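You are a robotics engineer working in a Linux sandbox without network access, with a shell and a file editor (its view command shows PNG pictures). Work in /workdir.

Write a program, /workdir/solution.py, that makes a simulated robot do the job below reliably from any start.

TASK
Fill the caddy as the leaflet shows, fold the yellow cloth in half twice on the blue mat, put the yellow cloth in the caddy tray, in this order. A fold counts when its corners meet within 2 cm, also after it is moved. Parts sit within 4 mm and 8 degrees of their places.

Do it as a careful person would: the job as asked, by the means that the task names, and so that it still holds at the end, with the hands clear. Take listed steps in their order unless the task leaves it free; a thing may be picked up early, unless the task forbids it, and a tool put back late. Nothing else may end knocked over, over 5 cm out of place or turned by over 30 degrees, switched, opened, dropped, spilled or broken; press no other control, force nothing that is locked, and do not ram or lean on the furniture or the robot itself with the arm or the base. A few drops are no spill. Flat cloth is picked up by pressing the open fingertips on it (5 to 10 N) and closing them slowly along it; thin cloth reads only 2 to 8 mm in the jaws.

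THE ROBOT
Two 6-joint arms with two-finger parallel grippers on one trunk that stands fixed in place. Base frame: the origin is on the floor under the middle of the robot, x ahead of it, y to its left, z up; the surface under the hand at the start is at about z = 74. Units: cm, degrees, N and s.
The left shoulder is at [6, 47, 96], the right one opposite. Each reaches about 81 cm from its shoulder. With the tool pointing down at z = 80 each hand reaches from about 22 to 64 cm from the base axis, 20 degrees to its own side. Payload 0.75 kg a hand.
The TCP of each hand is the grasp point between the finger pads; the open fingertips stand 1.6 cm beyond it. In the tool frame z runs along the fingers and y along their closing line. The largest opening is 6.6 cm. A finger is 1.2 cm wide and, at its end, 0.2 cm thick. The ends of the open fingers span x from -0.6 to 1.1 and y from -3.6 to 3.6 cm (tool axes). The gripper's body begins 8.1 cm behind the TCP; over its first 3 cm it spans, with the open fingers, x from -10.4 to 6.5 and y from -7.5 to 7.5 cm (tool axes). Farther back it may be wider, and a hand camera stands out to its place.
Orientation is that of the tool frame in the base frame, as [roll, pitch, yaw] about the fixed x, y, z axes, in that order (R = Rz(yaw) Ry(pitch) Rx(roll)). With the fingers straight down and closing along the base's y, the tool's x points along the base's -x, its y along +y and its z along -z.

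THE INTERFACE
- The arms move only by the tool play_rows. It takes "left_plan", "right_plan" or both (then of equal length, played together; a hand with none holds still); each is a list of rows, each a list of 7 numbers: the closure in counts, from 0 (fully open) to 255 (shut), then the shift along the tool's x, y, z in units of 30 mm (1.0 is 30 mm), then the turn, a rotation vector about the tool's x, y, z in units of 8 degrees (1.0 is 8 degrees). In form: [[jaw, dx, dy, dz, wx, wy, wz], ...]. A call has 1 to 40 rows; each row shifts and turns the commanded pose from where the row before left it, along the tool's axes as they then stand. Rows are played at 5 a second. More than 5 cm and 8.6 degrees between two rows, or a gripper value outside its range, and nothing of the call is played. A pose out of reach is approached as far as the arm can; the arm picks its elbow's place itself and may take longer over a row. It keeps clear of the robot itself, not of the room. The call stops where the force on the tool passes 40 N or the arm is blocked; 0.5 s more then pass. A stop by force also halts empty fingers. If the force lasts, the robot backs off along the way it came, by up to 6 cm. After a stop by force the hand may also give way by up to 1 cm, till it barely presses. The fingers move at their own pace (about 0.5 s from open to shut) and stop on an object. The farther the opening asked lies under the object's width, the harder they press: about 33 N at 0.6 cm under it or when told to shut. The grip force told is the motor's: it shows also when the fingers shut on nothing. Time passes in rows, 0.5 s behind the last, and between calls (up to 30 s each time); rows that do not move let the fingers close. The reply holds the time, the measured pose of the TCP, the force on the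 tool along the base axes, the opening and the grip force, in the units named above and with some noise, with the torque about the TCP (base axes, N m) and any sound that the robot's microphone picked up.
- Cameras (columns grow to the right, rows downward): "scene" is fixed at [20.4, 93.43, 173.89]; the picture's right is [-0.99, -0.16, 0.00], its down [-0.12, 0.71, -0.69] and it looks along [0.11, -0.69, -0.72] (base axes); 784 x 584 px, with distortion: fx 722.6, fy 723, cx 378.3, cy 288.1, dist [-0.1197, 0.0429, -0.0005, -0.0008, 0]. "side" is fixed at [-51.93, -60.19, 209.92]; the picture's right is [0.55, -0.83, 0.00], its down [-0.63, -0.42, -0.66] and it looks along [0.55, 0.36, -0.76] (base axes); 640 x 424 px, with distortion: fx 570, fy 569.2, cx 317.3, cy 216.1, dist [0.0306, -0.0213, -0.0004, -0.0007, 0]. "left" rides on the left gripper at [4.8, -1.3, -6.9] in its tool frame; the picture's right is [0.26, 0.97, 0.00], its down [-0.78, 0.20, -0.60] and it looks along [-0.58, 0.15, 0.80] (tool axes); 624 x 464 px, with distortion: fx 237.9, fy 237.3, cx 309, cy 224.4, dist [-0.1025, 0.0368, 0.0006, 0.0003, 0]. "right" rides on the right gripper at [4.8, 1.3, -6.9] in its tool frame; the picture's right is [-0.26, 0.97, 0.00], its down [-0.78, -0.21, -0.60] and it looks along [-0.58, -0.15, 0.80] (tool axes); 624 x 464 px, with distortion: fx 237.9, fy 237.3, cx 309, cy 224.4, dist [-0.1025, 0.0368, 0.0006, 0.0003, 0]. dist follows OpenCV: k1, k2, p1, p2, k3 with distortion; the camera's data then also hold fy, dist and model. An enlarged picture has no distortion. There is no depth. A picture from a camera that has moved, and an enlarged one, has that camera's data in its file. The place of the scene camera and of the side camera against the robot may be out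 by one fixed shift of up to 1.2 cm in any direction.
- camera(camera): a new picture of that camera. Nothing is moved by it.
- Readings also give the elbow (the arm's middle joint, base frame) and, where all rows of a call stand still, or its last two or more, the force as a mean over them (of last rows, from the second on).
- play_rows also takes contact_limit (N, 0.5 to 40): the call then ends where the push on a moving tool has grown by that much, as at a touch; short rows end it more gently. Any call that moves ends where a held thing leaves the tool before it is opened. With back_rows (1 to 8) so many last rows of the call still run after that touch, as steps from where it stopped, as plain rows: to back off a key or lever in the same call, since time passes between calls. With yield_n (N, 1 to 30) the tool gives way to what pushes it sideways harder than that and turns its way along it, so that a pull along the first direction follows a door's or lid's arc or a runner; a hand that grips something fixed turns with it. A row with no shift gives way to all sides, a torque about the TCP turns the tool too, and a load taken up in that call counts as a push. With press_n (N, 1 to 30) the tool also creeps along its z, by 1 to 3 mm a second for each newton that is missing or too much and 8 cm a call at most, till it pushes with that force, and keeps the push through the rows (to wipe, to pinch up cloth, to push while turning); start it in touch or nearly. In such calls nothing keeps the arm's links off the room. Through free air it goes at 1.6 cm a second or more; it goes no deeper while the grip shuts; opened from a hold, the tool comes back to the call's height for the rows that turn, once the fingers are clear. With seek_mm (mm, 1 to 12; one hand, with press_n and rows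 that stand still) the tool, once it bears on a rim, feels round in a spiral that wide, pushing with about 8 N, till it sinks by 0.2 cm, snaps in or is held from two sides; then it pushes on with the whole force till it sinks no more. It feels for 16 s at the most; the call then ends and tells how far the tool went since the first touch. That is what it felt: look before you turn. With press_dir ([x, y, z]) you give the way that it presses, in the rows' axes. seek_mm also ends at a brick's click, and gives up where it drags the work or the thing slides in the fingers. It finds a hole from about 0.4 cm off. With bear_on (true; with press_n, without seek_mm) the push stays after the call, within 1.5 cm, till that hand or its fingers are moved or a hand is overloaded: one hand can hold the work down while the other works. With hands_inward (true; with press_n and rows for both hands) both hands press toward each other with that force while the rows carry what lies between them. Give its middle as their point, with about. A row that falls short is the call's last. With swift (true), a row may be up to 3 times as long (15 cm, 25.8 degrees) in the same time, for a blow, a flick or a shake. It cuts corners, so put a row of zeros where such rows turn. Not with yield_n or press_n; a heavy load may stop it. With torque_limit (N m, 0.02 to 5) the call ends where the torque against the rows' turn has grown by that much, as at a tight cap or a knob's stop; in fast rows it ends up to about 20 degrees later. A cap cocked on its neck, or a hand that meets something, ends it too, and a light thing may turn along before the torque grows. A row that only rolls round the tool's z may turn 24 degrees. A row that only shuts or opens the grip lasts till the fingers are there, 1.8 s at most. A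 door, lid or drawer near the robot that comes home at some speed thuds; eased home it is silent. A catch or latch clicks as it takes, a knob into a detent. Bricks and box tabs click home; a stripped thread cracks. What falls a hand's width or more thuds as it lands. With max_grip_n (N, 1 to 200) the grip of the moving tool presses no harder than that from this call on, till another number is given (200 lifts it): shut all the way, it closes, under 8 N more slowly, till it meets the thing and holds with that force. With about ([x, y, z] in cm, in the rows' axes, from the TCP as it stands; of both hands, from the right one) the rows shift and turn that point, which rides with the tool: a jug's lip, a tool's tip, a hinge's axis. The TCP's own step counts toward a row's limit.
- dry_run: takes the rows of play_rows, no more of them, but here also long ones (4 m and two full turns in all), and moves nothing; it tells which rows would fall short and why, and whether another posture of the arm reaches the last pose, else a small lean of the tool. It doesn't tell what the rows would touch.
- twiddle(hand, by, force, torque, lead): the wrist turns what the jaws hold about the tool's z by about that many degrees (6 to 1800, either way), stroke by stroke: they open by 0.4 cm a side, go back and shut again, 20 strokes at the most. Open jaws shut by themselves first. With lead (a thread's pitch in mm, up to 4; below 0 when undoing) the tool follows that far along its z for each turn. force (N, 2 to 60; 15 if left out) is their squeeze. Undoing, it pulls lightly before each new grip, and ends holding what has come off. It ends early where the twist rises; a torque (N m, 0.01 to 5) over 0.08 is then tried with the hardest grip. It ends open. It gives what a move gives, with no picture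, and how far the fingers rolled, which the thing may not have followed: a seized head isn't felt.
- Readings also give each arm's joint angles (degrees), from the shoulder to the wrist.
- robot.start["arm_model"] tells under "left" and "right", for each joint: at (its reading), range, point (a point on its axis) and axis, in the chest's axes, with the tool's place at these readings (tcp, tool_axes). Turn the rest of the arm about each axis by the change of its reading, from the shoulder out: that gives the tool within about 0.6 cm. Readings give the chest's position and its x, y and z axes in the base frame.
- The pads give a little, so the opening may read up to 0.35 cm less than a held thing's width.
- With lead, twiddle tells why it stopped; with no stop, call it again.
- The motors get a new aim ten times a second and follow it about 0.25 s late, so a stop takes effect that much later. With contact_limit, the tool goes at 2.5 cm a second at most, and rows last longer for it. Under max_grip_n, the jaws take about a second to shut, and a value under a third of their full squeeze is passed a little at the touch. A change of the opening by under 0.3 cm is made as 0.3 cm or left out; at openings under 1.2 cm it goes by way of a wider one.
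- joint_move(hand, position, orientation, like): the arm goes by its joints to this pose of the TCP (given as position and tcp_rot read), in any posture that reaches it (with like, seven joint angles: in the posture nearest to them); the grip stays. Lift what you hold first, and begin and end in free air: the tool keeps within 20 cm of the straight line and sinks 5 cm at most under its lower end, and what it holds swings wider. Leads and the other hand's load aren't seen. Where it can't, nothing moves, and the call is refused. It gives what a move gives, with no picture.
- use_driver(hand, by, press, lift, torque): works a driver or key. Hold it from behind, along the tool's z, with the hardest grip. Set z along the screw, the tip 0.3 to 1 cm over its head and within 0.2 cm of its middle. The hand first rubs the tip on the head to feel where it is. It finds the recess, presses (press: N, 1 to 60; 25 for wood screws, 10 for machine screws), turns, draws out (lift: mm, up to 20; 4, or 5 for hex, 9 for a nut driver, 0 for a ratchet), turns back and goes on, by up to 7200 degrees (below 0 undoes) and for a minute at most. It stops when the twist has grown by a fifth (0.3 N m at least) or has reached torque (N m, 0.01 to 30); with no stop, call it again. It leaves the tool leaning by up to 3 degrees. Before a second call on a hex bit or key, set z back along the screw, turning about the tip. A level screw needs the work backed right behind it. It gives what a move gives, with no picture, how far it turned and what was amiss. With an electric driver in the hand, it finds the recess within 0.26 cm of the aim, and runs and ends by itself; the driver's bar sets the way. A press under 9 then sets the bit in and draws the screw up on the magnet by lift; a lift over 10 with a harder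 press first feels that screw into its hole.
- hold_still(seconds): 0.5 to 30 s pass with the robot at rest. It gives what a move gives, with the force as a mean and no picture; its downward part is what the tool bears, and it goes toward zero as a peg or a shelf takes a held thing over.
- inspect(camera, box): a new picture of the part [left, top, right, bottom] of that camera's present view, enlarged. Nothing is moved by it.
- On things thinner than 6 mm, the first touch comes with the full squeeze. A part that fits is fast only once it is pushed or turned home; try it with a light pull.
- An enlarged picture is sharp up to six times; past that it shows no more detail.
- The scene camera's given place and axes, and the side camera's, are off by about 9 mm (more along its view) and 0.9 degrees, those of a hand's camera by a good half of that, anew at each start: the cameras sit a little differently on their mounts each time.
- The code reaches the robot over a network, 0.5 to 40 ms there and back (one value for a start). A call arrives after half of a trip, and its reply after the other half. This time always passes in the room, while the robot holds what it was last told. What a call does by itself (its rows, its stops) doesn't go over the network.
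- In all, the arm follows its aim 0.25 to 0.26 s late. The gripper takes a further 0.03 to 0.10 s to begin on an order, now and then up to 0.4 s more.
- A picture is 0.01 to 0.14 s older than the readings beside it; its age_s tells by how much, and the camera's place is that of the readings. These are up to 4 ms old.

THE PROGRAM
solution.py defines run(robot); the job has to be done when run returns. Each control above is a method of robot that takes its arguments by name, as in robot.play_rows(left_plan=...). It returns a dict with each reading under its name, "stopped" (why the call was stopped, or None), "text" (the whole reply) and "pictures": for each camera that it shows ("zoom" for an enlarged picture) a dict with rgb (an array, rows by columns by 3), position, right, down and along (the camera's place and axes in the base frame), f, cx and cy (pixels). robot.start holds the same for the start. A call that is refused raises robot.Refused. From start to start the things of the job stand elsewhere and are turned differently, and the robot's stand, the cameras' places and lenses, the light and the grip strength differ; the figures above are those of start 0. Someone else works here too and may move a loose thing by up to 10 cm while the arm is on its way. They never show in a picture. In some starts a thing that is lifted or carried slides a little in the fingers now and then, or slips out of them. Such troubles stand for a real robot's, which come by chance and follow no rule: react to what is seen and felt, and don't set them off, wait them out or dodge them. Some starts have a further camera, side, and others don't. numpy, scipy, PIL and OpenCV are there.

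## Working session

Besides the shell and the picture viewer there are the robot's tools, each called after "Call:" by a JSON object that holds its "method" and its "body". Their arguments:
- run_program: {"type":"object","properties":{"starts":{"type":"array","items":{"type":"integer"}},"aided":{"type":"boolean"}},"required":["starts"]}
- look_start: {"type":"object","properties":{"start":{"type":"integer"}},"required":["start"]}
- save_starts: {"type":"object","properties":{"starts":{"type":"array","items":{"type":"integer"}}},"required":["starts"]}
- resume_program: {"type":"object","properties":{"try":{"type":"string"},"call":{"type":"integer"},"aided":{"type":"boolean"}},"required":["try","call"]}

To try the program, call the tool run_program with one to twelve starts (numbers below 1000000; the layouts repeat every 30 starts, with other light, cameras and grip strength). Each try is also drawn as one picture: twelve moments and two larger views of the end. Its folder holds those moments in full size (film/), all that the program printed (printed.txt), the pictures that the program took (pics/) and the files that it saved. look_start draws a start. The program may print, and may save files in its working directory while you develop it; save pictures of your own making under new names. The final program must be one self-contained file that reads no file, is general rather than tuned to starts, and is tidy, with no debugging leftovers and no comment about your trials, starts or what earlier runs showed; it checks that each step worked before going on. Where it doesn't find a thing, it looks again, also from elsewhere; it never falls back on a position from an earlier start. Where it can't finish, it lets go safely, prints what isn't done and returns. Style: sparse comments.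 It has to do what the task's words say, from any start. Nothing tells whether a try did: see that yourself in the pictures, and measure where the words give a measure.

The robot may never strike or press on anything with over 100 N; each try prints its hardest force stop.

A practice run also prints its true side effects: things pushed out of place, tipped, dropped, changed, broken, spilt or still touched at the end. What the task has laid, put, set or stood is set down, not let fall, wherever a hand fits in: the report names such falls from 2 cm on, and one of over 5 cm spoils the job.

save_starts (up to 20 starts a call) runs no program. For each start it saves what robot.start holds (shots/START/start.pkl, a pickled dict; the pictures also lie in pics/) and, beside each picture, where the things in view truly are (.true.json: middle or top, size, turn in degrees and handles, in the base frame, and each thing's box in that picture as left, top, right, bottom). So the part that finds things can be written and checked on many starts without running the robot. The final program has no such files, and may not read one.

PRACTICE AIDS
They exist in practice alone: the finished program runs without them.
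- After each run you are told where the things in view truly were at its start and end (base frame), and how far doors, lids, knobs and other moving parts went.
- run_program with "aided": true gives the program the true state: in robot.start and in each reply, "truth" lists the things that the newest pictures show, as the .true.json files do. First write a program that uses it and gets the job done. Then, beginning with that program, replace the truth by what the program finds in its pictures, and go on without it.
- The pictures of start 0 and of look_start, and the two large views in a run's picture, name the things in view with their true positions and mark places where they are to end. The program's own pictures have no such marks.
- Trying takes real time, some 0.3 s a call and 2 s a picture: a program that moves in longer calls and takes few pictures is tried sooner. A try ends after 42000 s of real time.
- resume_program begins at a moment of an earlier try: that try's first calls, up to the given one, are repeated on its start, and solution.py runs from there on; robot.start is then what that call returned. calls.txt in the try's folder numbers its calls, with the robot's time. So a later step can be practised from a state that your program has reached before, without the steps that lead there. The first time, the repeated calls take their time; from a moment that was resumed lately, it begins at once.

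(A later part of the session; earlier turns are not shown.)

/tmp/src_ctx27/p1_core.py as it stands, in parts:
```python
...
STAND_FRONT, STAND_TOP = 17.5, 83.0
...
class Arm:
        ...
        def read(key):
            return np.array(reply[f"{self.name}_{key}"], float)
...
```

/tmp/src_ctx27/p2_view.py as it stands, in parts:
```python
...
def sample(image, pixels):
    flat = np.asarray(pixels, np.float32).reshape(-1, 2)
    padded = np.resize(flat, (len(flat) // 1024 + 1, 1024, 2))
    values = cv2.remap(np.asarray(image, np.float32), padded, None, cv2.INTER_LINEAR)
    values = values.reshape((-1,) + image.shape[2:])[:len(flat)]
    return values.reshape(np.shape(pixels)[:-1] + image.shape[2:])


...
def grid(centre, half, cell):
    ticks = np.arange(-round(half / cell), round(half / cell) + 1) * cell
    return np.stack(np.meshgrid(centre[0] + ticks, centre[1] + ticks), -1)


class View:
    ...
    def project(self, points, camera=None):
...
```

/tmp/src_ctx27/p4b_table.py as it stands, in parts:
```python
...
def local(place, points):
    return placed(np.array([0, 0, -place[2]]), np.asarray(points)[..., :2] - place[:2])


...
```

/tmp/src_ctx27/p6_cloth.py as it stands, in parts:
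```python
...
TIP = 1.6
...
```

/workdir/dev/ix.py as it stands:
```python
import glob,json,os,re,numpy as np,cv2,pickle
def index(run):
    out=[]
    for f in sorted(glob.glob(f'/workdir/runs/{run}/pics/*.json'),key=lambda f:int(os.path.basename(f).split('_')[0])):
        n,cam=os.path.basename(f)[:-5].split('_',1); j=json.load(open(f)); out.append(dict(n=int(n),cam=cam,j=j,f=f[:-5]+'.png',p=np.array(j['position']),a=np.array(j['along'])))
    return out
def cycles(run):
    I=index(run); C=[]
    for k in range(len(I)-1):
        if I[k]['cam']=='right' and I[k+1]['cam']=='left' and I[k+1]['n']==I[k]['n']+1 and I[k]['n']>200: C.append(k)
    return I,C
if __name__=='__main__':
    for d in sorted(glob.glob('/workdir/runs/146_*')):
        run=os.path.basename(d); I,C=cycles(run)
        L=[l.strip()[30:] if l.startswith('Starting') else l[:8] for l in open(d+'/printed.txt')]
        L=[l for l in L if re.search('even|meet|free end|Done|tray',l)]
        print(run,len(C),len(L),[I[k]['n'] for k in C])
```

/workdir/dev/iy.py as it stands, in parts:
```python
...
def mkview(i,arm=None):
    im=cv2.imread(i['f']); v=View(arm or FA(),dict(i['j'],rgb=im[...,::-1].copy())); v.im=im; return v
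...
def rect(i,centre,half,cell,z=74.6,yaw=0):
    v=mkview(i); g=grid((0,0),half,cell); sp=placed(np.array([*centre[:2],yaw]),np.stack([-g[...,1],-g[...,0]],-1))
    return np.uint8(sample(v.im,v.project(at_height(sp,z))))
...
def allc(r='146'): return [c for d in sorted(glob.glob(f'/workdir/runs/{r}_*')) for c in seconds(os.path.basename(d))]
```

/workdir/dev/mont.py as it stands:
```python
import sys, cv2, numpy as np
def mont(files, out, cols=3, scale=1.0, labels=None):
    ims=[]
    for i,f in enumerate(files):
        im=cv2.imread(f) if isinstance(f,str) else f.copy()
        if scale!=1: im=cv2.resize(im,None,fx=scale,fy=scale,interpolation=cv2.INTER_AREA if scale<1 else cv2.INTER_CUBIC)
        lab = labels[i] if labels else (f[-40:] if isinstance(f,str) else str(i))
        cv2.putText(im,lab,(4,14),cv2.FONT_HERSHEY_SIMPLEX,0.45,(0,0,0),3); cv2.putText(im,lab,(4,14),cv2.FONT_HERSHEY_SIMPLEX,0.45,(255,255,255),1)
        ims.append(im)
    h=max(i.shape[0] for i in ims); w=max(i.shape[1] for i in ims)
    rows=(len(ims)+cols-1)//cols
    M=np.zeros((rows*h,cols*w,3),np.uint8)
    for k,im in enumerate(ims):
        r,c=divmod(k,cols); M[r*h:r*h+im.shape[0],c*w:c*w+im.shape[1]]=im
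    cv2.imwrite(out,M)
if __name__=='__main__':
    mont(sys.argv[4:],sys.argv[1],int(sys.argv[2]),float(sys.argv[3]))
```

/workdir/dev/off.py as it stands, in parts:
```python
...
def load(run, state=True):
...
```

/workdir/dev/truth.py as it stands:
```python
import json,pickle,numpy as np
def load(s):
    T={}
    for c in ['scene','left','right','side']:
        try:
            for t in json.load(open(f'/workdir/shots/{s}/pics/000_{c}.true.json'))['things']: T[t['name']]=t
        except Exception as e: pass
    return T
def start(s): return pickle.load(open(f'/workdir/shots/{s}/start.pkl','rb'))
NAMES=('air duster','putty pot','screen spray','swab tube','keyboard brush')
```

View /workdir/view/a.png

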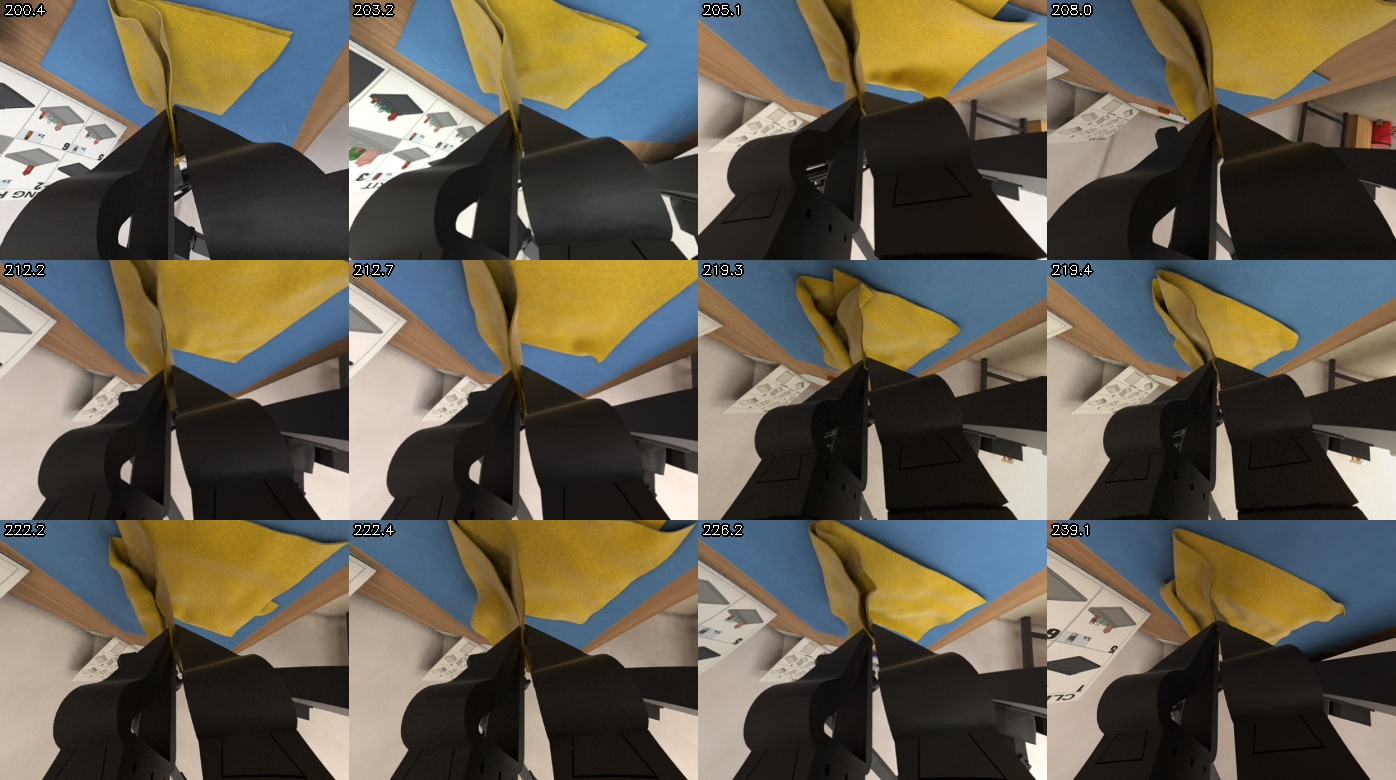

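View /workdir/view/b.png

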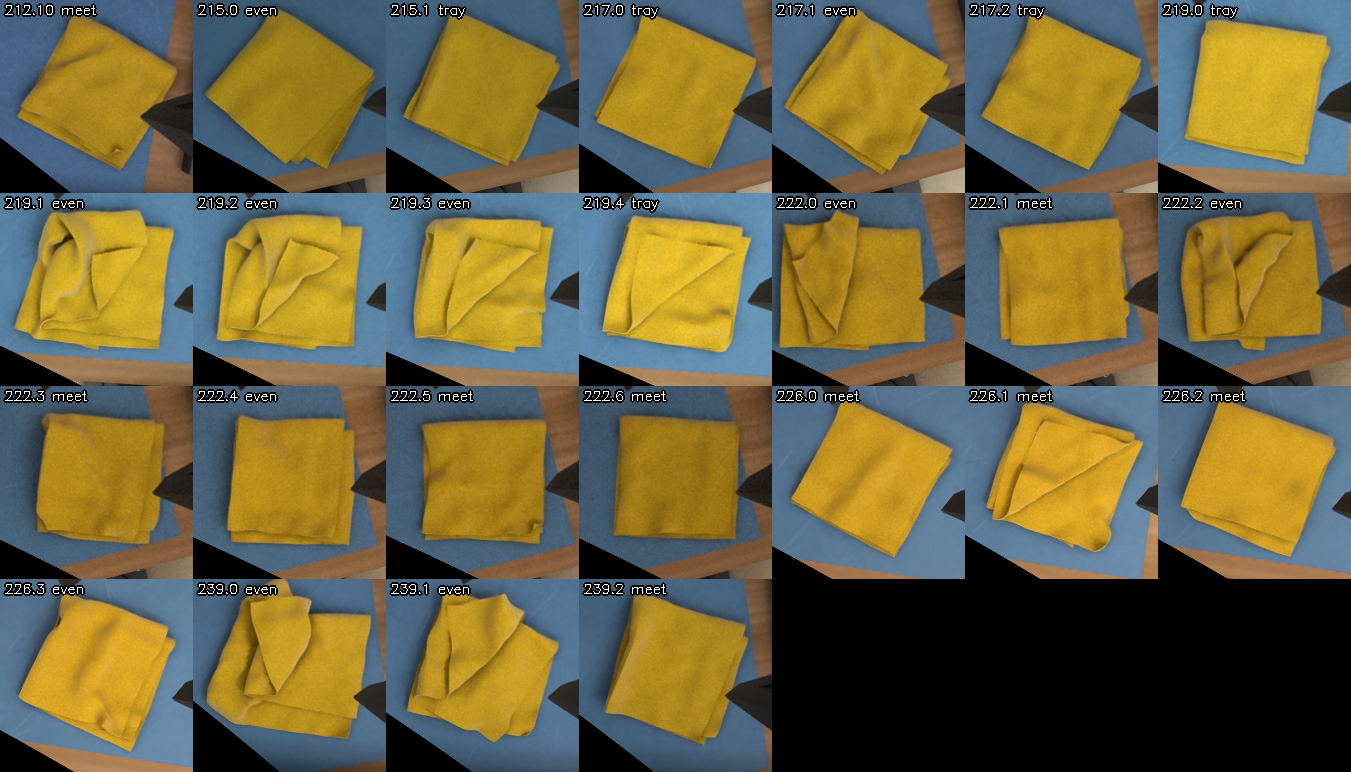

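```bash
cd /workdir; python3 - <<'E'
exec(open('/workdir/dev/iy.py').read())
C={c['name']:c for c in allc()}
N='200.4 203.2 205.1 208.0 212.2 212.7 219.3 219.4 222.2 222.4 226.2 239.1'.split()
mont([C[n]['laid'][0]['f'] for n in N],'view/a.png',4,0.56,N)
E
```

```text
(no output)
```

View /workdir/view/a.png

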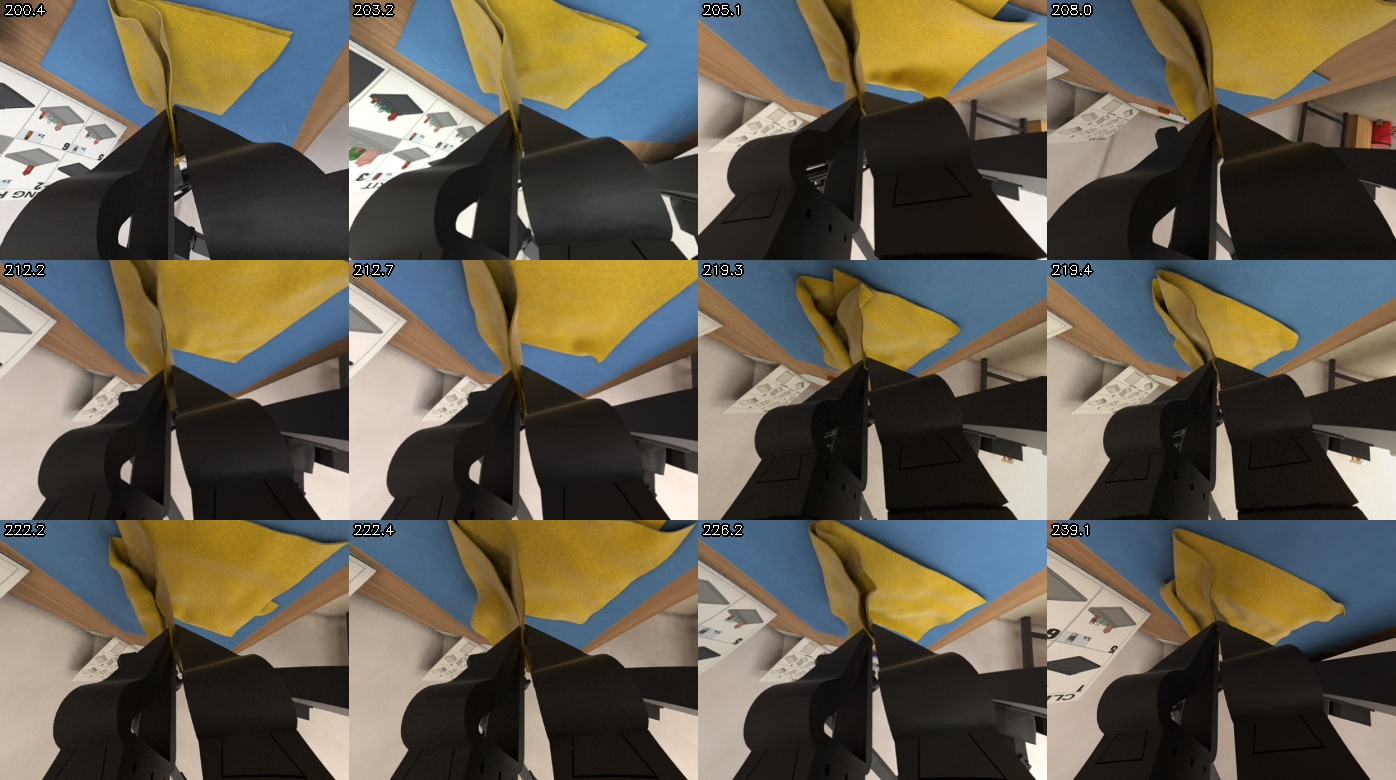

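```bash
cd /workdir; python3 - <<'E'
exec(open('/workdir/dev/iy.py').read())
C=allc()
ims=[];labs=[];ims2=[]
for c in C:
    R=[i for i in c['strip'] if i['cam']=='right' and i['p'][2]>105]; F=[i for i in c['strip'] if i['cam']=='right' and i['p'][2]<100]
    L=[i for i in c['strip'] if i['cam']=='left' and i['p'][2]>105]
    if not R: print(c['name'],'none'); continue
    labs.append(c['name']+f' R{len(R)} L{len(L)}')
    ims.append(rect(R[0],(STAND_FRONT,0),11,0.1,STAND_TOP)[50:150])
    v=mkview(F[0]); g=grid((0,0),7,0.07); sp=np.stack([0*g[...,0]+STAND_FRONT+1.5,-3+g[...,0],STAND_TOP-2-g[...,1]],-1)
    ims2.append(np.uint8(sample(v.im,v.project(sp)))[35:155])
mont(ims,'view/a.png',6,1,labs); mont(ims2,'view/b.png',7,1,labs)
print(STAND_FRONT,STAND_TOP)
E
```

```text
17.5 83.0
```

View /workdir/view/a.png

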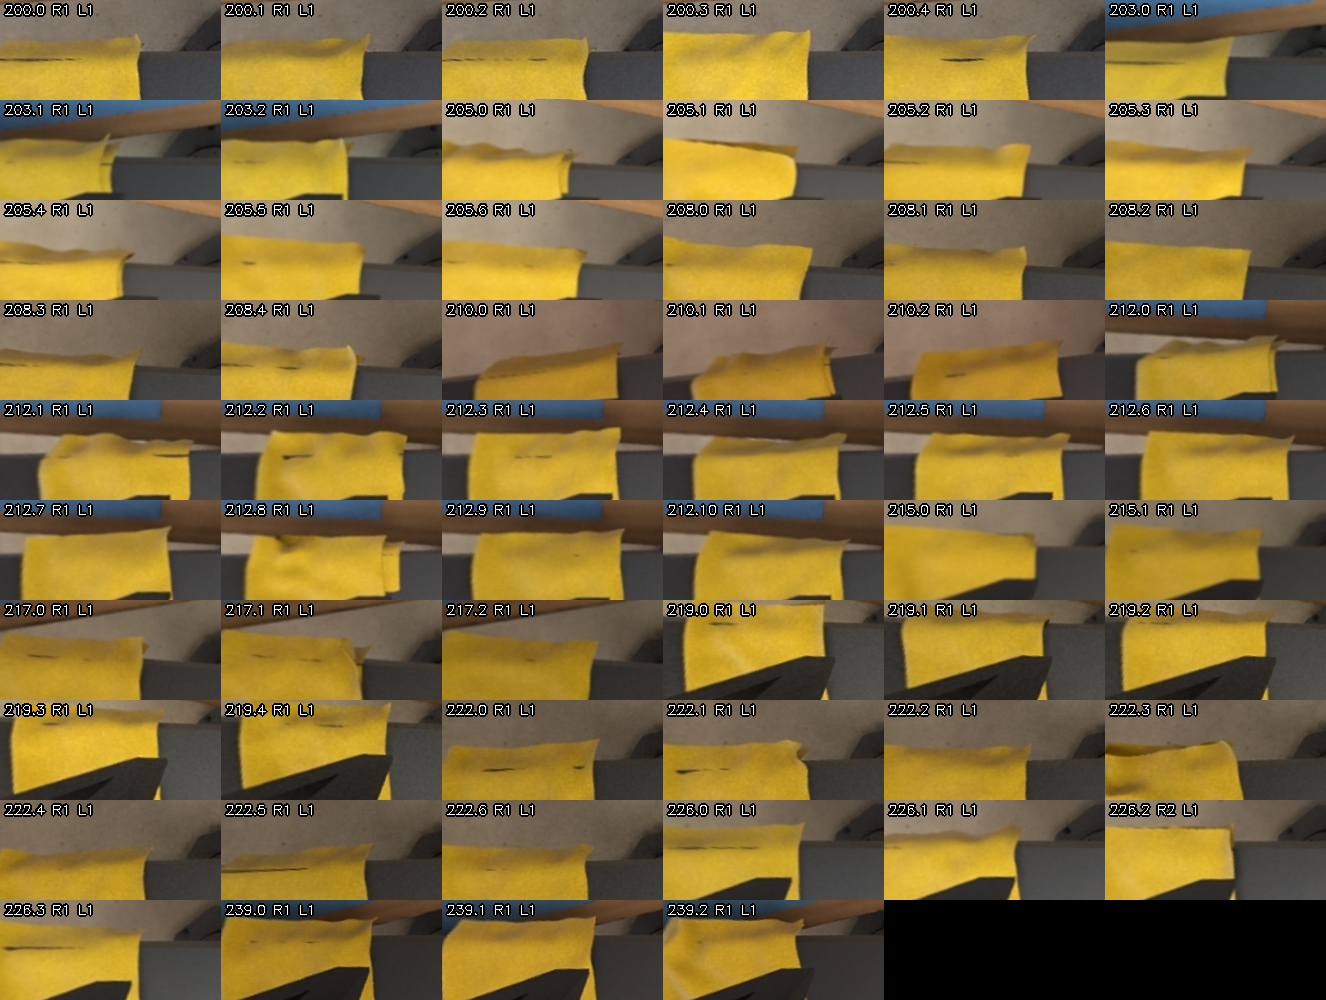

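View /workdir/view/b.png

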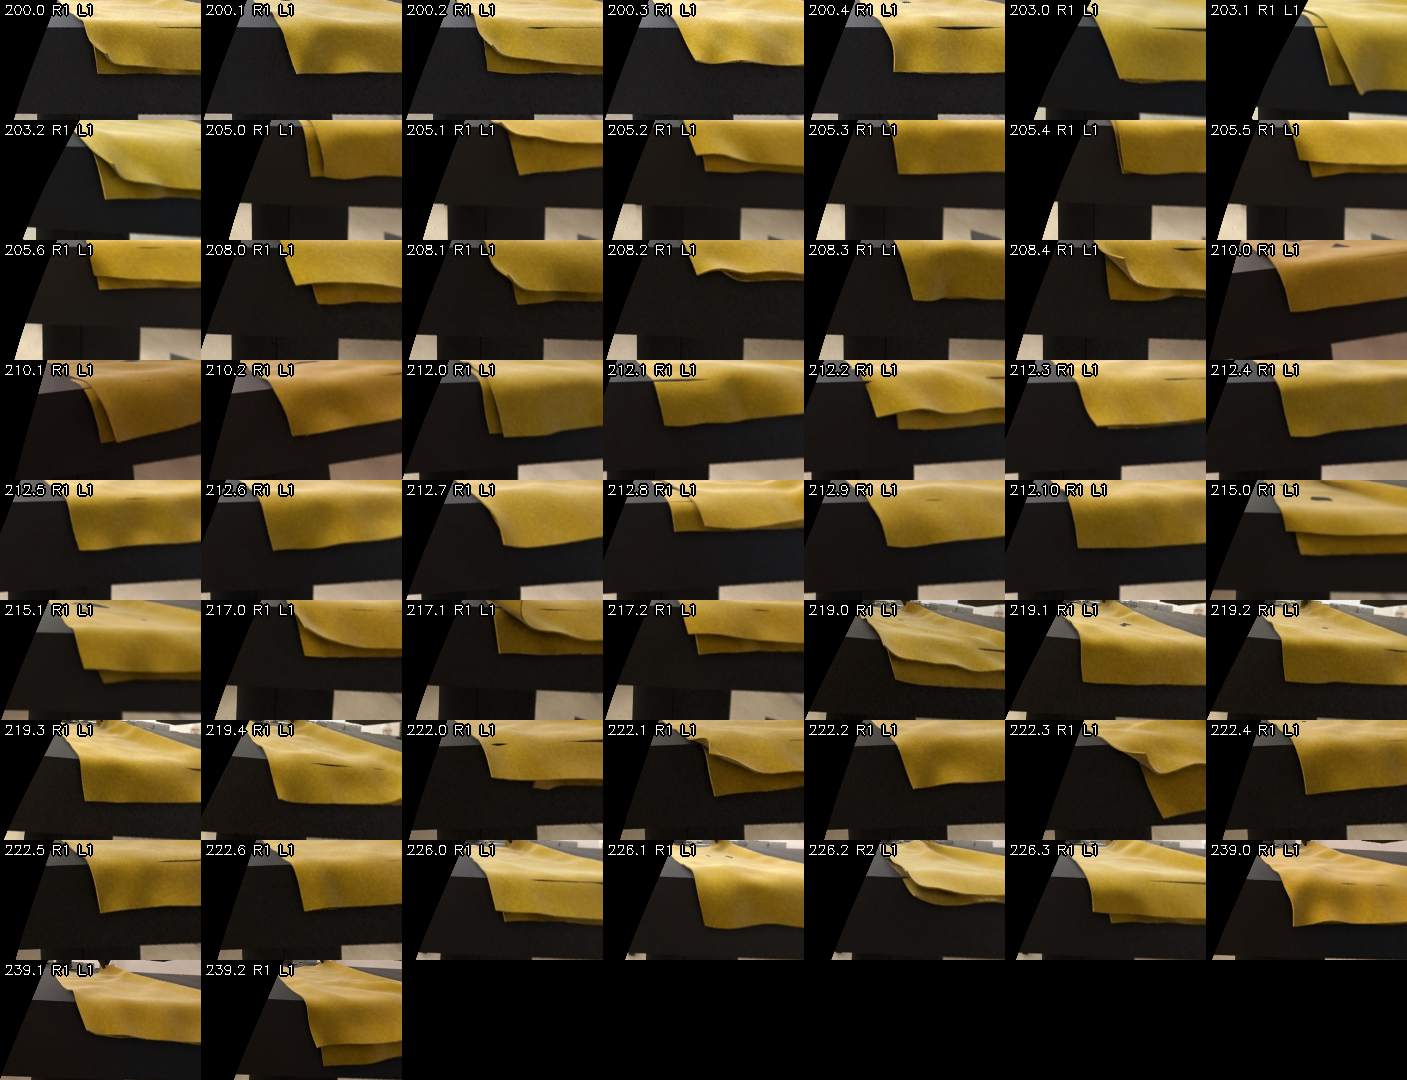

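```bash
cd /workdir; cat src/p1_core.py src/p9_run.py dev/full.py; cat dev/hook.py | head -70
```

```text
"""Fill the caddy, fold the yellow cloth twice on the mat and lay it in the caddy's tray.

Lengths are in cm and angles in degrees. A tool pose is [x, y, z, lean_x, lean_y, spin]:
the fingers point down, are spun about the vertical and then lean toward (lean_x, lean_y).
"""
from collections import namedtuple
from contextlib import suppress
from itertools import product

import cv2
import numpy as np
from scipy import ndimage
from scipy.spatial import KDTree
from scipy.spatial.transform import Rotation

TABLE = 74.0
MAT_TOP = TABLE + 0.15
MAT_SIZE = np.array([40.0, 37.0])
MAT_COLOUR = np.float32([74, 104, 135])
CADDY_SIZE = np.array([24.0, 26.8])
WALL_TOP = TABLE + 2.2
RIM = TABLE + 3.0
FLOOR = TABLE + 0.4
TRAY_SIZE = np.array([23.0, 19.8])
WELL_ROW, TRAY_ROW = 10.4, -3.0
STAND_FRONT, STAND_TOP = 17.5, 83.0

# In the leaflet's order. Each is a round body with a cap; well is its place along the caddy's row.
Item = namedtuple("Item", "name colour label width shoulder cap cap_width height well")
ITEMS = (
    Item("air duster", "red", "red", 4.4, 9.6, "red", 1.4, 11.8, -8.6),
    Item("putty pot", "green", "green", 3.8, 5.6, "green", 3.8, 5.6, -3.2),
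    Item("screen spray", "teal", "teal", 3.2, 7.8, "white", 1.7, 10.6, 1.6),
    Item("swab tube", "white", "dark", 2.7, 8.1, "white", 2.7, 8.1, 5.9),
    Item("keyboard brush", "orange", "orange", 2.2, 5.4, "brown", 1.8, 7.7, 9.7),
)


class Trouble(Exception):
    """A step did not work."""


# ---------------------------------------------------------------- geometry

def first(pair):
    return pair[0]


def norm(v):
    return np.linalg.norm(v, axis=-1)


def unit(v):
    return np.asarray(v) / np.maximum(norm(v), 1e-9)[..., None]


def heading(angle):
    return np.stack([np.cos(np.radians(angle)), np.sin(np.radians(angle))], -1)


def bearing(v):
    return np.degrees(np.arctan2(v[..., 1], v[..., 0]))


def left_of(v):
    return np.stack([-v[..., 1], v[..., 0]], -1)


def wrap(angle, period=360):
    return (angle + period / 2) % period - period / 2


def at_height(xy, z):
    xy = np.asarray(xy, float)[..., :2]
    return np.concatenate([xy, np.broadcast_to(np.asarray(z)[..., None], xy[..., :1].shape)], -1)


def placed(place, points):
    """Points of a thing that stands at place = [x, y, yaw], in the base frame."""
    points = np.array(points, float)
    ex = heading(place[2])
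    points[..., :2] = place[:2] + points[..., :1] * ex + points[..., 1:2] * left_of(ex)
    return points


def rot(vector):
    return Rotation.from_rotvec(np.radians(vector)).as_matrix()


def frame(position, axes):
    out = np.zeros(np.shape(axes)[:-2] + (4, 4))
    out[..., :3, :3], out[..., :3, 3], out[..., 3, 3] = axes, position, 1
    return out


def pose(xy, z, spin, lean=(0, 0)):
    return np.array([xy[0], xy[1], z, lean[0], lean[1], spin], float)


def shifted(tool, xy=(0, 0), z=0):
    return tool + [xy[0], xy[1], z, 0, 0, 0]


def raised(tool, z):
    return shifted(tool, z=max(z - tool[2], 0))


def pose_frame(tool):
    return frame(tool[:3], rot([tool[4], -tool[3], 0]) @ rot([0, 0, tool[5]]) @ np.diag([-1, 1, -1]))


def frame_pose(matrix):
    along = matrix[:3, 2]
    lean = unit(along[:2]) * np.degrees(np.arctan2(norm(along[:2]), -along[2]))
    spin = bearing(-rot([-lean[1], lean[0], 0]) @ matrix[:3, 0])
    return np.r_[matrix[:3, 3], lean, spin]


def robust_fit(misfit, start, mean, spread, noise, rounds=6):
    """Gauss-Newton with a Gaussian prior and Cauchy weights. Gives the fit and its covariance."""
    x = np.array(start, float)
    prior = 1 / np.asarray(spread, float) ** 2
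    for _ in range(rounds):
        r = misfit(x)
        slope = np.stack([(misfit(x + 1e-3 * e) - r) / 1e-3 for e in np.eye(len(x))], 1)
        step = np.zeros(len(x))
        for _ in range(4):
            left = r + slope @ step
            scale = 2 * max(noise, np.median(np.abs(left)))
            weight = 1 / (1 + (left / scale) ** 2) / noise ** 2
            normal = slope.T @ (weight[:, None] * slope) + np.diag(prior)
            step = -np.linalg.solve(normal, slope.T @ (weight * r) + prior * (x - mean))
        x += step
        if np.abs(slope @ step).max() < 0.1 * noise:
            break
    return x, np.linalg.inv(normal)


# ---------------------------------------------------------------- arms

class Arm:
    """One arm. Its poses are true ones: the readings corrected by the fitted errors."""

    UPPER, CRANK, FORE, HAND = 30.585, 11.227, 30.0, 19.98
    OPEN = 6.6
    FRICTION = np.array([0.15, 1.0, 0.4, 0.2, 0.25, 0.15])
    LIMITS = np.array([[-172, -100, 4, -172, -102, -172], [172, 69.8, 175, 172, 124, 172]])
    # joint zeros, shift and tilt of the base, shift and turn of the camera
    ERROR_SPREAD = np.array([1, 1, 1, 3, 3, 3, .5, .5, .15, .3, .3, .6, .6, .6, .4, .4, .4])

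    def __init__(self, robot, name):
        self.robot, self.name = robot, name
        self.side = 1 if name == "left" else -1
        self.shoulder = np.array([6.0, 47.0 * self.side, 96.0])
        self.error = np.zeros(len(self.ERROR_SPREAD))
        self.balance = np.ones(3, np.float32)
        self.lead = np.zeros(6)
        self.note(robot.start)
        self.opening = self.OPEN if self.grip < 5 else 0.0

    def note(self, reply):
        def read(key):
            return np.array(reply[f"{self.name}_{key}"], float)
        self.joints = np.delete(read("joint angles"), 2)
        self.joints[[0, 3, 5]] *= -self.side
        self.reading = frame(read("position"),
                             Rotation.from_euler("xyz", read("tcp_rot"), degrees=True).as_matrix())
        self.gap, self.grip, self.force = read("finger_gap"), read("grasp_force"), read("force")

    def chain(self, joints):
        waist, upper, elbow, twist, pitch, roll = np.moveaxis(np.radians(joints), -1, 0)
        bent, fore = upper + np.radians(self.CRANK), upper + elbow
        out = self.UPPER * np.sin(bent) + self.FORE * np.sin(fore)
        up = self.UPPER * np.cos(bent) + self.FORE * np.cos(fore)
        axes = (Rotation.from_euler("ZY", np.stack([waist, fore], -1))
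                * Rotation.from_euler("ZYZ", np.stack([twist, pitch, roll], -1))).as_matrix()
        wrist = self.shoulder + np.stack([out * np.cos(waist), out * np.sin(waist), up], -1)
        return frame(wrist + self.HAND * axes[..., 2], axes)

    def base(self, error):
        tilt = rot([error[9], error[10], 0])
        return frame(self.shoulder + error[6:9] - tilt @ self.shoulder, tilt)

    def corrected(self, joints, reading, error):
        return (self.base(error) @ self.chain(joints + error[:6])
                @ np.linalg.inv(self.chain(joints)) @ reading)

    def camera(self, joints, reading, error):
        return self.corrected(joints, reading, error) @ frame(error[11:14], rot(error[14:]))

    @property
    def tool(self):
        return self.corrected(self.joints, self.reading, self.error)

    @property
    def pose(self):
        return self.unwound(frame_pose(self.tool))

    def outward(self, point):
        return unit(np.asarray(point)[..., :2] - self.shoulder[:2])

    def unwound(self, tool):
        ahead = bearing(self.outward(tool))
        return np.r_[tool[:5], ahead + wrap(tool[5] - ahead)]

    def route(self, stops):
        """The present pose and the stops, with each wide spin going the way round that the wrist allows."""
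        poses = np.array([self.pose, *map(self.unwound, stops)])
        poses[:, 5] = np.unwrap(poses[:, 5], discont=320, period=360)
        return poses

    def stretch(self, tool):
        """How far the wrist is from the shoulder in this pose."""
        target = np.linalg.inv(self.base(self.error)) @ pose_frame(tool)
        return norm(target[:3, 3] - self.HAND * target[:3, 2] - self.shoulder)

    def joints_for(self, tool):
        target = np.linalg.inv(self.base(self.error)) @ pose_frame(tool)
        wrist = target[:3, 3] - self.HAND * target[:3, 2] - self.shoulder
        a, b, c = self.UPPER, self.FORE, min(norm(wrist), self.UPPER + self.FORE - 0.2)
        waist = bearing(wrist)
        upper = np.degrees(np.arctan2(norm(wrist[:2]), wrist[2])
                           - np.arccos((a * a + c * c - b * b) / (2 * a * c))) - self.CRANK
        elbow = np.degrees(np.arccos((c * c - a * a - b * b) / (2 * a * b))) + self.CRANK
        hand = rot([0, -upper - elbow, 0]) @ rot([0, 0, -waist]) @ target[:3, :3]
        twist = bearing(hand[:, 2])
        hand = rot([0, 0, -twist]) @ hand
        pitch, roll = np.degrees(np.arctan2([hand[0, 2], hand[1, 0]], [hand[2, 2], hand[1, 1]]))
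        return np.array([waist, upper, elbow, twist, pitch, roll]) - self.error[:6]

    def reaches(self, tool, stretch=59.0):
        joints = self.joints_for(tool)
        return (22 < self.stretch(tool) < stretch and joints[1] < 68.5 and 12 < joints[4] < 120
                and abs(joints[3]) < 140 and abs(joints[5]) < 165)

    def turning(self, start, end, count):
        """Poses on which each joint turns evenly, so that the wrist never passes through straight."""
        joints = np.linspace(self.joints_for(start), self.joints_for(end), count + 1)[1:] + self.error[:6]
        return [raised(frame_pose(matrix), min(start[2], end[2])) for matrix in self.base(self.error) @ self.chain(joints)]

    def leg(self, start, end, count):
        line = list(np.linspace(start, end, count + 1)[1:])
        return line if min(self.joints_for(tool)[4] for tool in line) > 10 else self.turning(start, end, count)

    def aims(self, path):
        """Joint aims for a path, each running ahead by what the joint's friction holds back."""
        joints = np.unwrap([self.joints_for(tool) for tool in [self.pose, *path]], period=360, axis=0)
        aims = [joints[0] + self.lead]
        for before, after in zip(joints, joints[1:]):
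            self.lead = np.clip(self.lead + 3 * (after - before), -self.FRICTION, self.FRICTION)
            aims.append(after + self.lead)
        return np.clip(aims, *self.LIMITS)

    def row(self, step=(0, 0, 0, 0, 0, 0)):
        return [float(np.clip(255 * (1 - self.opening / self.OPEN), 0, 255)), *map(float, step)]

    def play(self, rows, **options):
        reply = self.robot.play_rows(**{f"{self.name}_plan": rows}, **options)
        self.note(reply)
        return reply

    def move(self, *stops, step=4.0, **options):
        poses, path = self.route(stops), []
        for start, end in zip(poses, poses[1:]):
            path += self.leg(start, end, row_count(end - start, step))
        return follow({self: path}, **options)

    def swing(self, tool, wait=1):
        count = int(np.abs(self.joints_for(tool) - self.joints_for(self.pose)).max() / 8) + 1
        return follow({self: self.turning(self.pose, tool, count)}, wait=wait)

    def untangle(self):
        """Go back to the first posture if the elbow is straight or the wrist has flipped over."""
        if self.joints[2] < 15 or self.joints[4] < 0 or abs(self.joints[3]) > 150:
            self.play([self.row([*self.tool[2, :3], 0, 0, 0])] * 4)
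            home = [list(self.robot.start[f"{self.name}_{key}"]) for key in ("position", "tcp_rot", "joint angles")]
            self.note(self.robot.joint_move(hand=self.name, position=home[0], orientation=home[1], like=home[2]))

    def settle(self, tool, within=0.12, tries=8, point=(0, 0, 0), height=None):
        """Correct until the given point of the tool is where this pose would have it."""
        for _ in range(tries):
            off = ((self.tool - pose_frame(tool)) @ [*point, 1])[:3]
            if norm(off[:2]) < within and abs(off[2]) < (height or 2 * within):
                return True
            self.move(tool, wait=1)
        return False

    def press(self, rows, force, **options):
        down = [float(part) for part in -self.tool[2, :3]]
        return self.play(rows, press_n=force, press_dir=down, **options)

    def jaws(self, opening, rows=1, wait=2, **options):
        plan = []
        for self.opening in np.linspace(self.opening, opening, rows + 1)[1:]:
            plan.append(self.row())
        return self.play(plan + [self.row()] * wait, **options)


def row_count(ways, step):
    return np.maximum(norm(ways[..., :3]) / step, norm(ways[..., 3:]) / 7).astype(int) + 1


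def steps_between(frames):
    local = np.linalg.inv(frames[:-1]) @ frames[1:]
    turns = Rotation.from_matrix(local[:, :3, :3]).as_rotvec(degrees=True)
    return np.c_[local[:, :3, 3] / 3, turns / 8]


def follow(paths, wait=0, **options):
    """Move one or both arms along paths of equal length. Gives why it stopped, or None."""
    aims = {arm: arm.aims(path) for arm, path in paths.items()}
    steps = np.array([steps_between(arm.chain(aim)) for arm, aim in aims.items()])
    turns = np.abs(np.diff(list(aims.values()), axis=1)).max(-1)
    parts = np.max([norm(steps[..., :3]) / 1.6, norm(steps[..., 3:]), turns / 25], (0, 1)).astype(int) + 1
    plans = {}
    for arm, aim in aims.items():
        fine = [aim[:1]] + [np.linspace(a, b, n + 1)[1:] for a, b, n in zip(aim, aim[1:], parts)]
        rows = [arm.row(step) for step in steps_between(arm.chain(np.concatenate(fine)))]
        plans[f"{arm.name}_plan"] = rows + [arm.row()] * wait
    for row in range(0, parts.sum() + wait, 40):
        reply = arm.robot.play_rows(**{k: rows[row:row + 40] for k, rows in plans.items()}, **options)
        for arm in paths:
            arm.note(reply)
        if reply["stopped"]:
            return reply["stopped"]
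    return None



# ---------------------------------------------------------------- the job

def run(robot):
    robot = Spy(robot)  # dev
    arms = Arm(robot, "left"), Arm(robot, "right")
    ROBOT[:] = robot, *arms  # dev
    mishaps = Trouble, robot.Refused, ValueError, IndexError, TypeError, cv2.error
    undone = ["filling the caddy", "folding the cloth and putting it in the tray"]
    try:
        table = Table(survey_table(robot, *arms))
        filling = Filling(table)
        surveyed(table)  # dev
        filling.fill()
        undone.pop(0)
        Folding(table).finish(mishaps)
        undone = ["leaving the caddy filled and in its place"]
        filling.check()
        if not table.caddy_is_home():
            raise Trouble("the caddy does not slide back")
        print("Done: the caddy is filled and the folded cloth lies in its tray.")
    except mishaps as trouble:
        failed(trouble)  # dev
        print(f"Not done: {'; '.join(undone)} ({trouble}).")
    for arm in arms:
        with suppress(*mishaps):
            arm.jaws(arm.OPEN)
            park(arm)
    ended()  # dev
import traceback
SHOTS = {'hung1', 'hung2', 'fail', 'short', 'lay1', 'landed', 'strip', 'tail', 'closed', 'ended'}
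LIMIT = 3600
class Enough(BaseException): pass
def surveyed(table):
    ROBOT.append(table); L, R = table.left, table.right; del ROBOT[3]; LOG['table'] = None; TABLE_[:] = [table]
    LOG['state'] = dict(L=L.error, R=R.error, mat=table.mat, caddy=table.caddy, bal=(L.balance, R.balance))
TABLE_ = []
def begin(F):
    LOG['state']['caddy_end'] = F.table.caddy; LOG['state']['bench'] = F.bench; dump()
    if time.time() - T0 > LIMIT: raise Trouble('time')
    CYCLE[0] += 1
def failed(e):
    mark('fail', None, why=str(e) if isinstance(e, Trouble) else traceback.format_exc()[-500:])
def ended():
    mark('ended', None); dump(); print('t', NOW[0], round(time.time() - T0))

import pickle, time
np.set_printoptions(precision=2, suppress=True, linewidth=200)
LOG = dict(views=[], ev=[]); T0 = time.time(); TRUTH = {}; LAST = {}; NCALL = [0]; NOW = [0]
def note_(*a):
    with open('log.txt', 'a') as f: print('[%d %.0f %.0f]' % (NCALL[0], NOW[0], time.time() - T0), *a, file=f)
def dump(): pickle.dump(LOG, open('log.pkl', 'wb'))
class Spy:
    def __init__(s, robot):
        s.r = robot; s.start = robot.start; s.Refused = robot.Refused; s.take(robot.start)
        LOG['start'] = {k: v for k, v in robot.start.items() if k != 'pictures'}
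    def take(s, r):
        LAST.update({a: b for a, b in r.items() if a.startswith(('left_', 'right_'))})
        NOW[0] = r.get('time', NOW[0]) or 0
        for t in r.get('truth') or []: TRUTH[t['name']] = dict(t, at=NCALL[0])
    def __getattr__(s, k):
        def f(**kw):
            r = getattr(s.r, k)(**kw); NCALL[0] += 1; s.take(r)
            if r.get('stopped'): note_('STOP', k, r['stopped'])
            if k == 'play_rows':
                x = [l for l in r['text'].split('\n') if not l.startswith(('left_', 'right_', 'time', 'chest'))]
                if any(w in ' '.join(x) for w in ('short', 'not ', 'reach', 'limit')): note_('TEXT', ' | '.join(x)[:400])
            for name, pic in (r.get('pictures') or {}).items():
                LOG['views'].append(dict(call=NCALL[0], cam=kw.get('camera'), pic={a: b for a, b in pic.items() if a != 'rgb'},
                    reply=dict(LAST, truth=r.get('truth'))))
            return r
        return f
def shot(robot, tag, cam='scene'):
    robot.camera(camera=cam); t = TRUTH['yellow cloth']; LOG['views'][-1]['tag'] = tag
    note_('SHOT', tag, t['at'] == NCALL[0], t['own_corners'], t['lies_open'], t['top_z'], {k: v for k, v in t.items() if k not in ('name', 'centre', 'corners', 'top_z', 'own_corners', 'lies_open', 'box', 'at')})
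ROBOT = []; LOG['marks'] = []; CYCLE = [0]; P = {}
def mark(tag, arm=None, **kw):
    if arm is not None: look(arm)
    t = TRUTH.get('yellow cloth') or {}
    if arm is not None and t and t['at'] != NCALL[0] or tag in SHOTS: ROBOT[0].camera(camera='scene'); t = TRUTH.get('yellow cloth') or {}
    LOG['views'][-1]['tag'] = '%d %s' % (CYCLE[0], tag)
    LOG['marks'].append(dict(kw, tag=tag, cycle=CYCLE[0], call=NCALL[0], t=NOW[0], view=len(LOG['views']) - 1, P=dict(P), arm=arm and arm.name,
        c=np.array(t.get('own_corners', np.zeros((4, 3)))), open=t.get('lies_open'), top=t.get('top_z'), fresh=t.get('at') == NCALL[0],
        **{a.name: dict(tool=a.tool, gap=float(a.gap), force=a.force) for a in ROBOT[1:]}))
    note_('MARK', tag, *['%.2f' % a.gap for a in ROBOT[1:]], kw)
SHOTS = set()
def where(item):
    t = TRUTH.get(item.name) or {}
    return np.r_[t.get('centre', [0, 0, 0]), t.get('tilt', 0)]
ZOOMS = []
def zoom(point, radius, cam='scene', tag=''):
    p = ROBOT[0].start['pictures'].get(cam) if 'pictures' in ROBOT[0].start else None
    p = p or LOG.setdefault('cam' + cam, None) or ROBOT[0].camera(camera=cam)['pictures'][cam]; LOG['cam' + cam] = {k: v for k, v in p.items() if k != 'rgb'}
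    d = np.subtract(point, p['position']); w = d @ p['along']; u, v, r = p['cx'] + p['f'] * (d @ p['right']) / w, p['cy'] + p['f'] * (d @ p['down']) / w, p['f'] * radius / w
    im = ROBOT[0].inspect(camera=cam, box=[int(u - r), int(v - r), int(u + r), int(v + r)])['pictures']['zoom']['rgb']
    ZOOMS.append(cv2.putText(cv2.resize(np.ascontiguousarray(im[..., ::-1]), (400, 400), interpolation=cv2.INTER_AREA), tag, (4, 16), 0, .5, (255, 255, 255)))
    z = ZOOMS + [0 * ZOOMS[0]] * (-len(ZOOMS) % 3); cv2.imwrite('zooms.png', np.vstack([np.hstack(z[i:i + 3]) for i in range(0, len(z), 3)]))
    mark('zoom', None, at=tag)
```

```bash
cd /workdir; cat > dev/e1.py <<'E'
exec(open('/workdir/dev/off.py').read())
rows=[]
for f in sorted(glob.glob('/workdir/runs/1[34]*/log.pkl')):
    r=int(f.split('/')[-2][:3])
    if r<135 or r==141: continue
    D=pickle.load(open(f,'rb')); M=D.get('marks',[]); name=f.split('/')[-2]
    s={'right':[], 'left':[]}
    for k,m in enumerate(M):
        if m['tag']=='end':
            n=M[k+1] if k+1<len(M) else {'tag':''}
            s[n.get('hand') or ('right' if m['y']<2 else 'left')].append((m['shift'],m['out'],m['droop'],n['gap'] if n['tag']=='shut' else -1,m['slant']))
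        if m['tag']=='down':
            laid=[x for x in M[:k] if x['tag']=='laid'][-1]; sq=[x for x in M[k:] if x['tag']=='square'][:1]
            if not sq: continue
            yaw=sq[0]['yaw']; pl=np.r_[laid['corner'],yaw]; free=np.argsort(laid['c'][:,2])[:2]; held=np.argsort(laid['c'][:,2])[2:]
            tip=(m['right']['tool']@[0,0,TIP,1])[:3]; L=lambda p: local(pl,p[...,:2])
            e=[x for x in M[:k] if x['tag']=='end' and x['y']<2][-1]
            print(name,m['cycle'],'free@laid',L(laid['c'][free]).mean(0),'@sq',L(sq[0]['c'][free]).mean(0),'tip',L(tip),'held-tip@down',(L(m['c'][held]).mean(0)-L(tip)),'top@sq',L(sq[0]['c'][held]).mean(0),'sh %.1f out %.1f dr %.1f'%(e['shift'],e['out'],e['droop']))
    for h in s:
        a=np.array(s[h])
        if len(a): rows.append((np.median(a[:,0]),name,h[0],len(a),int((a[:,3]>0.35).sum()),np.median(a[:,4])))
print(' | '.join('%.1f %s%s %d/%d sl%d'%(r[0],r[1][9:],r[2],r[4],r[3],r[5]) for r in sorted(rows) if r[0]>0.25))
print('small', sum(r[4] for r in rows if r[0]<=.25), sum(r[3] for r in rows if r[0]<=.25), len([r for r in rows if r[0]<=.25]))
E
python3 dev/e1.py; grep -h "STOP\|TEXT" runs/13[2-9]*/log.txt runs/140*/log.txt | cut -d']' -f2 | sed 's/[0-9.]\+/N/g' | cut -c1-170 | sort | uniq -c | sort -rn | head -8
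python3 - <<'E'
exec(open('/workdir/dev/iy.py').read())
C={c['name']:c for c in allc()}
N='200.4 203.2 205.0 205.1 205.2 205.6 208.0 208.2 212.2 212.3 212.6 212.7 219.0 219.4 222.1 222.2 222.4 226.0 226.2 239.1'.split()
ims=[]
for n in N:
    L=[i for i in C[n]['strip'] if i['cam']=='left' and i['p'][2]>105][0]
    ims.append(rect(L,(STAND_FRONT+1,-3),9.5,0.07,STAND_TOP+0.6)[45:225])
mont(ims,'view/a.png',5,1,N)
N='200.4 205.1 208.0 212.7 222.4 226.2'.split()
mont([C[n]['laid'][1]['f'] for n in N],'view/b.png',3,0.6,N)
E
```

```text
     85  TEXT right hand out of reach, approached as far as the arm can: row N (row N: the arm would meet the robot's body; short by N cm and N degrees) | right joints allow a tu
     58  TEXT right hand out of reach, approached as far as the arm can: row N (row N: joint N at its end (N is at the shoulder); short by N cm and N degrees) | right joints allo
     51  STOP play_rows stopped in row N (left hand): the held thing left the tool; the commanded pose is now the measured one
     26  TEXT left hand out of reach, approached as far as the arm can: row N (row N: the arm would meet the robot's body; short by N cm and N degrees) | left joints allow a turn
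     20  TEXT right joints allow a turn about the tool's z of: [N, -N
     20  STOP play_rows stopped in row N (right hand): the force on the tool passed its limit at N N (the readings are from after the stop); the commanded pose is now the measure
     19  STOP play_rows stopped in row N (right hand): the held thing left the tool; the commanded pose is now the measured one
      6  TEXT right hand out of reach, approached as far as the arm can: row N (row N: joint N, N at its end (N is at the shoulder); short by N cm and N degrees) | right joints aTraceback (most recent call last):
  File "/workdir/dev/e1.py", line 11, in <module>
    s[n.get('hand') or ('right' if m['y']<2 else 'left')].append((m['shift'],m['out'],m['droop'],n['gap'] if n['tag']=='shut' else -1,m['slant']))
                                                                  ~^^^^^^^^^
KeyError: 'shift'
```

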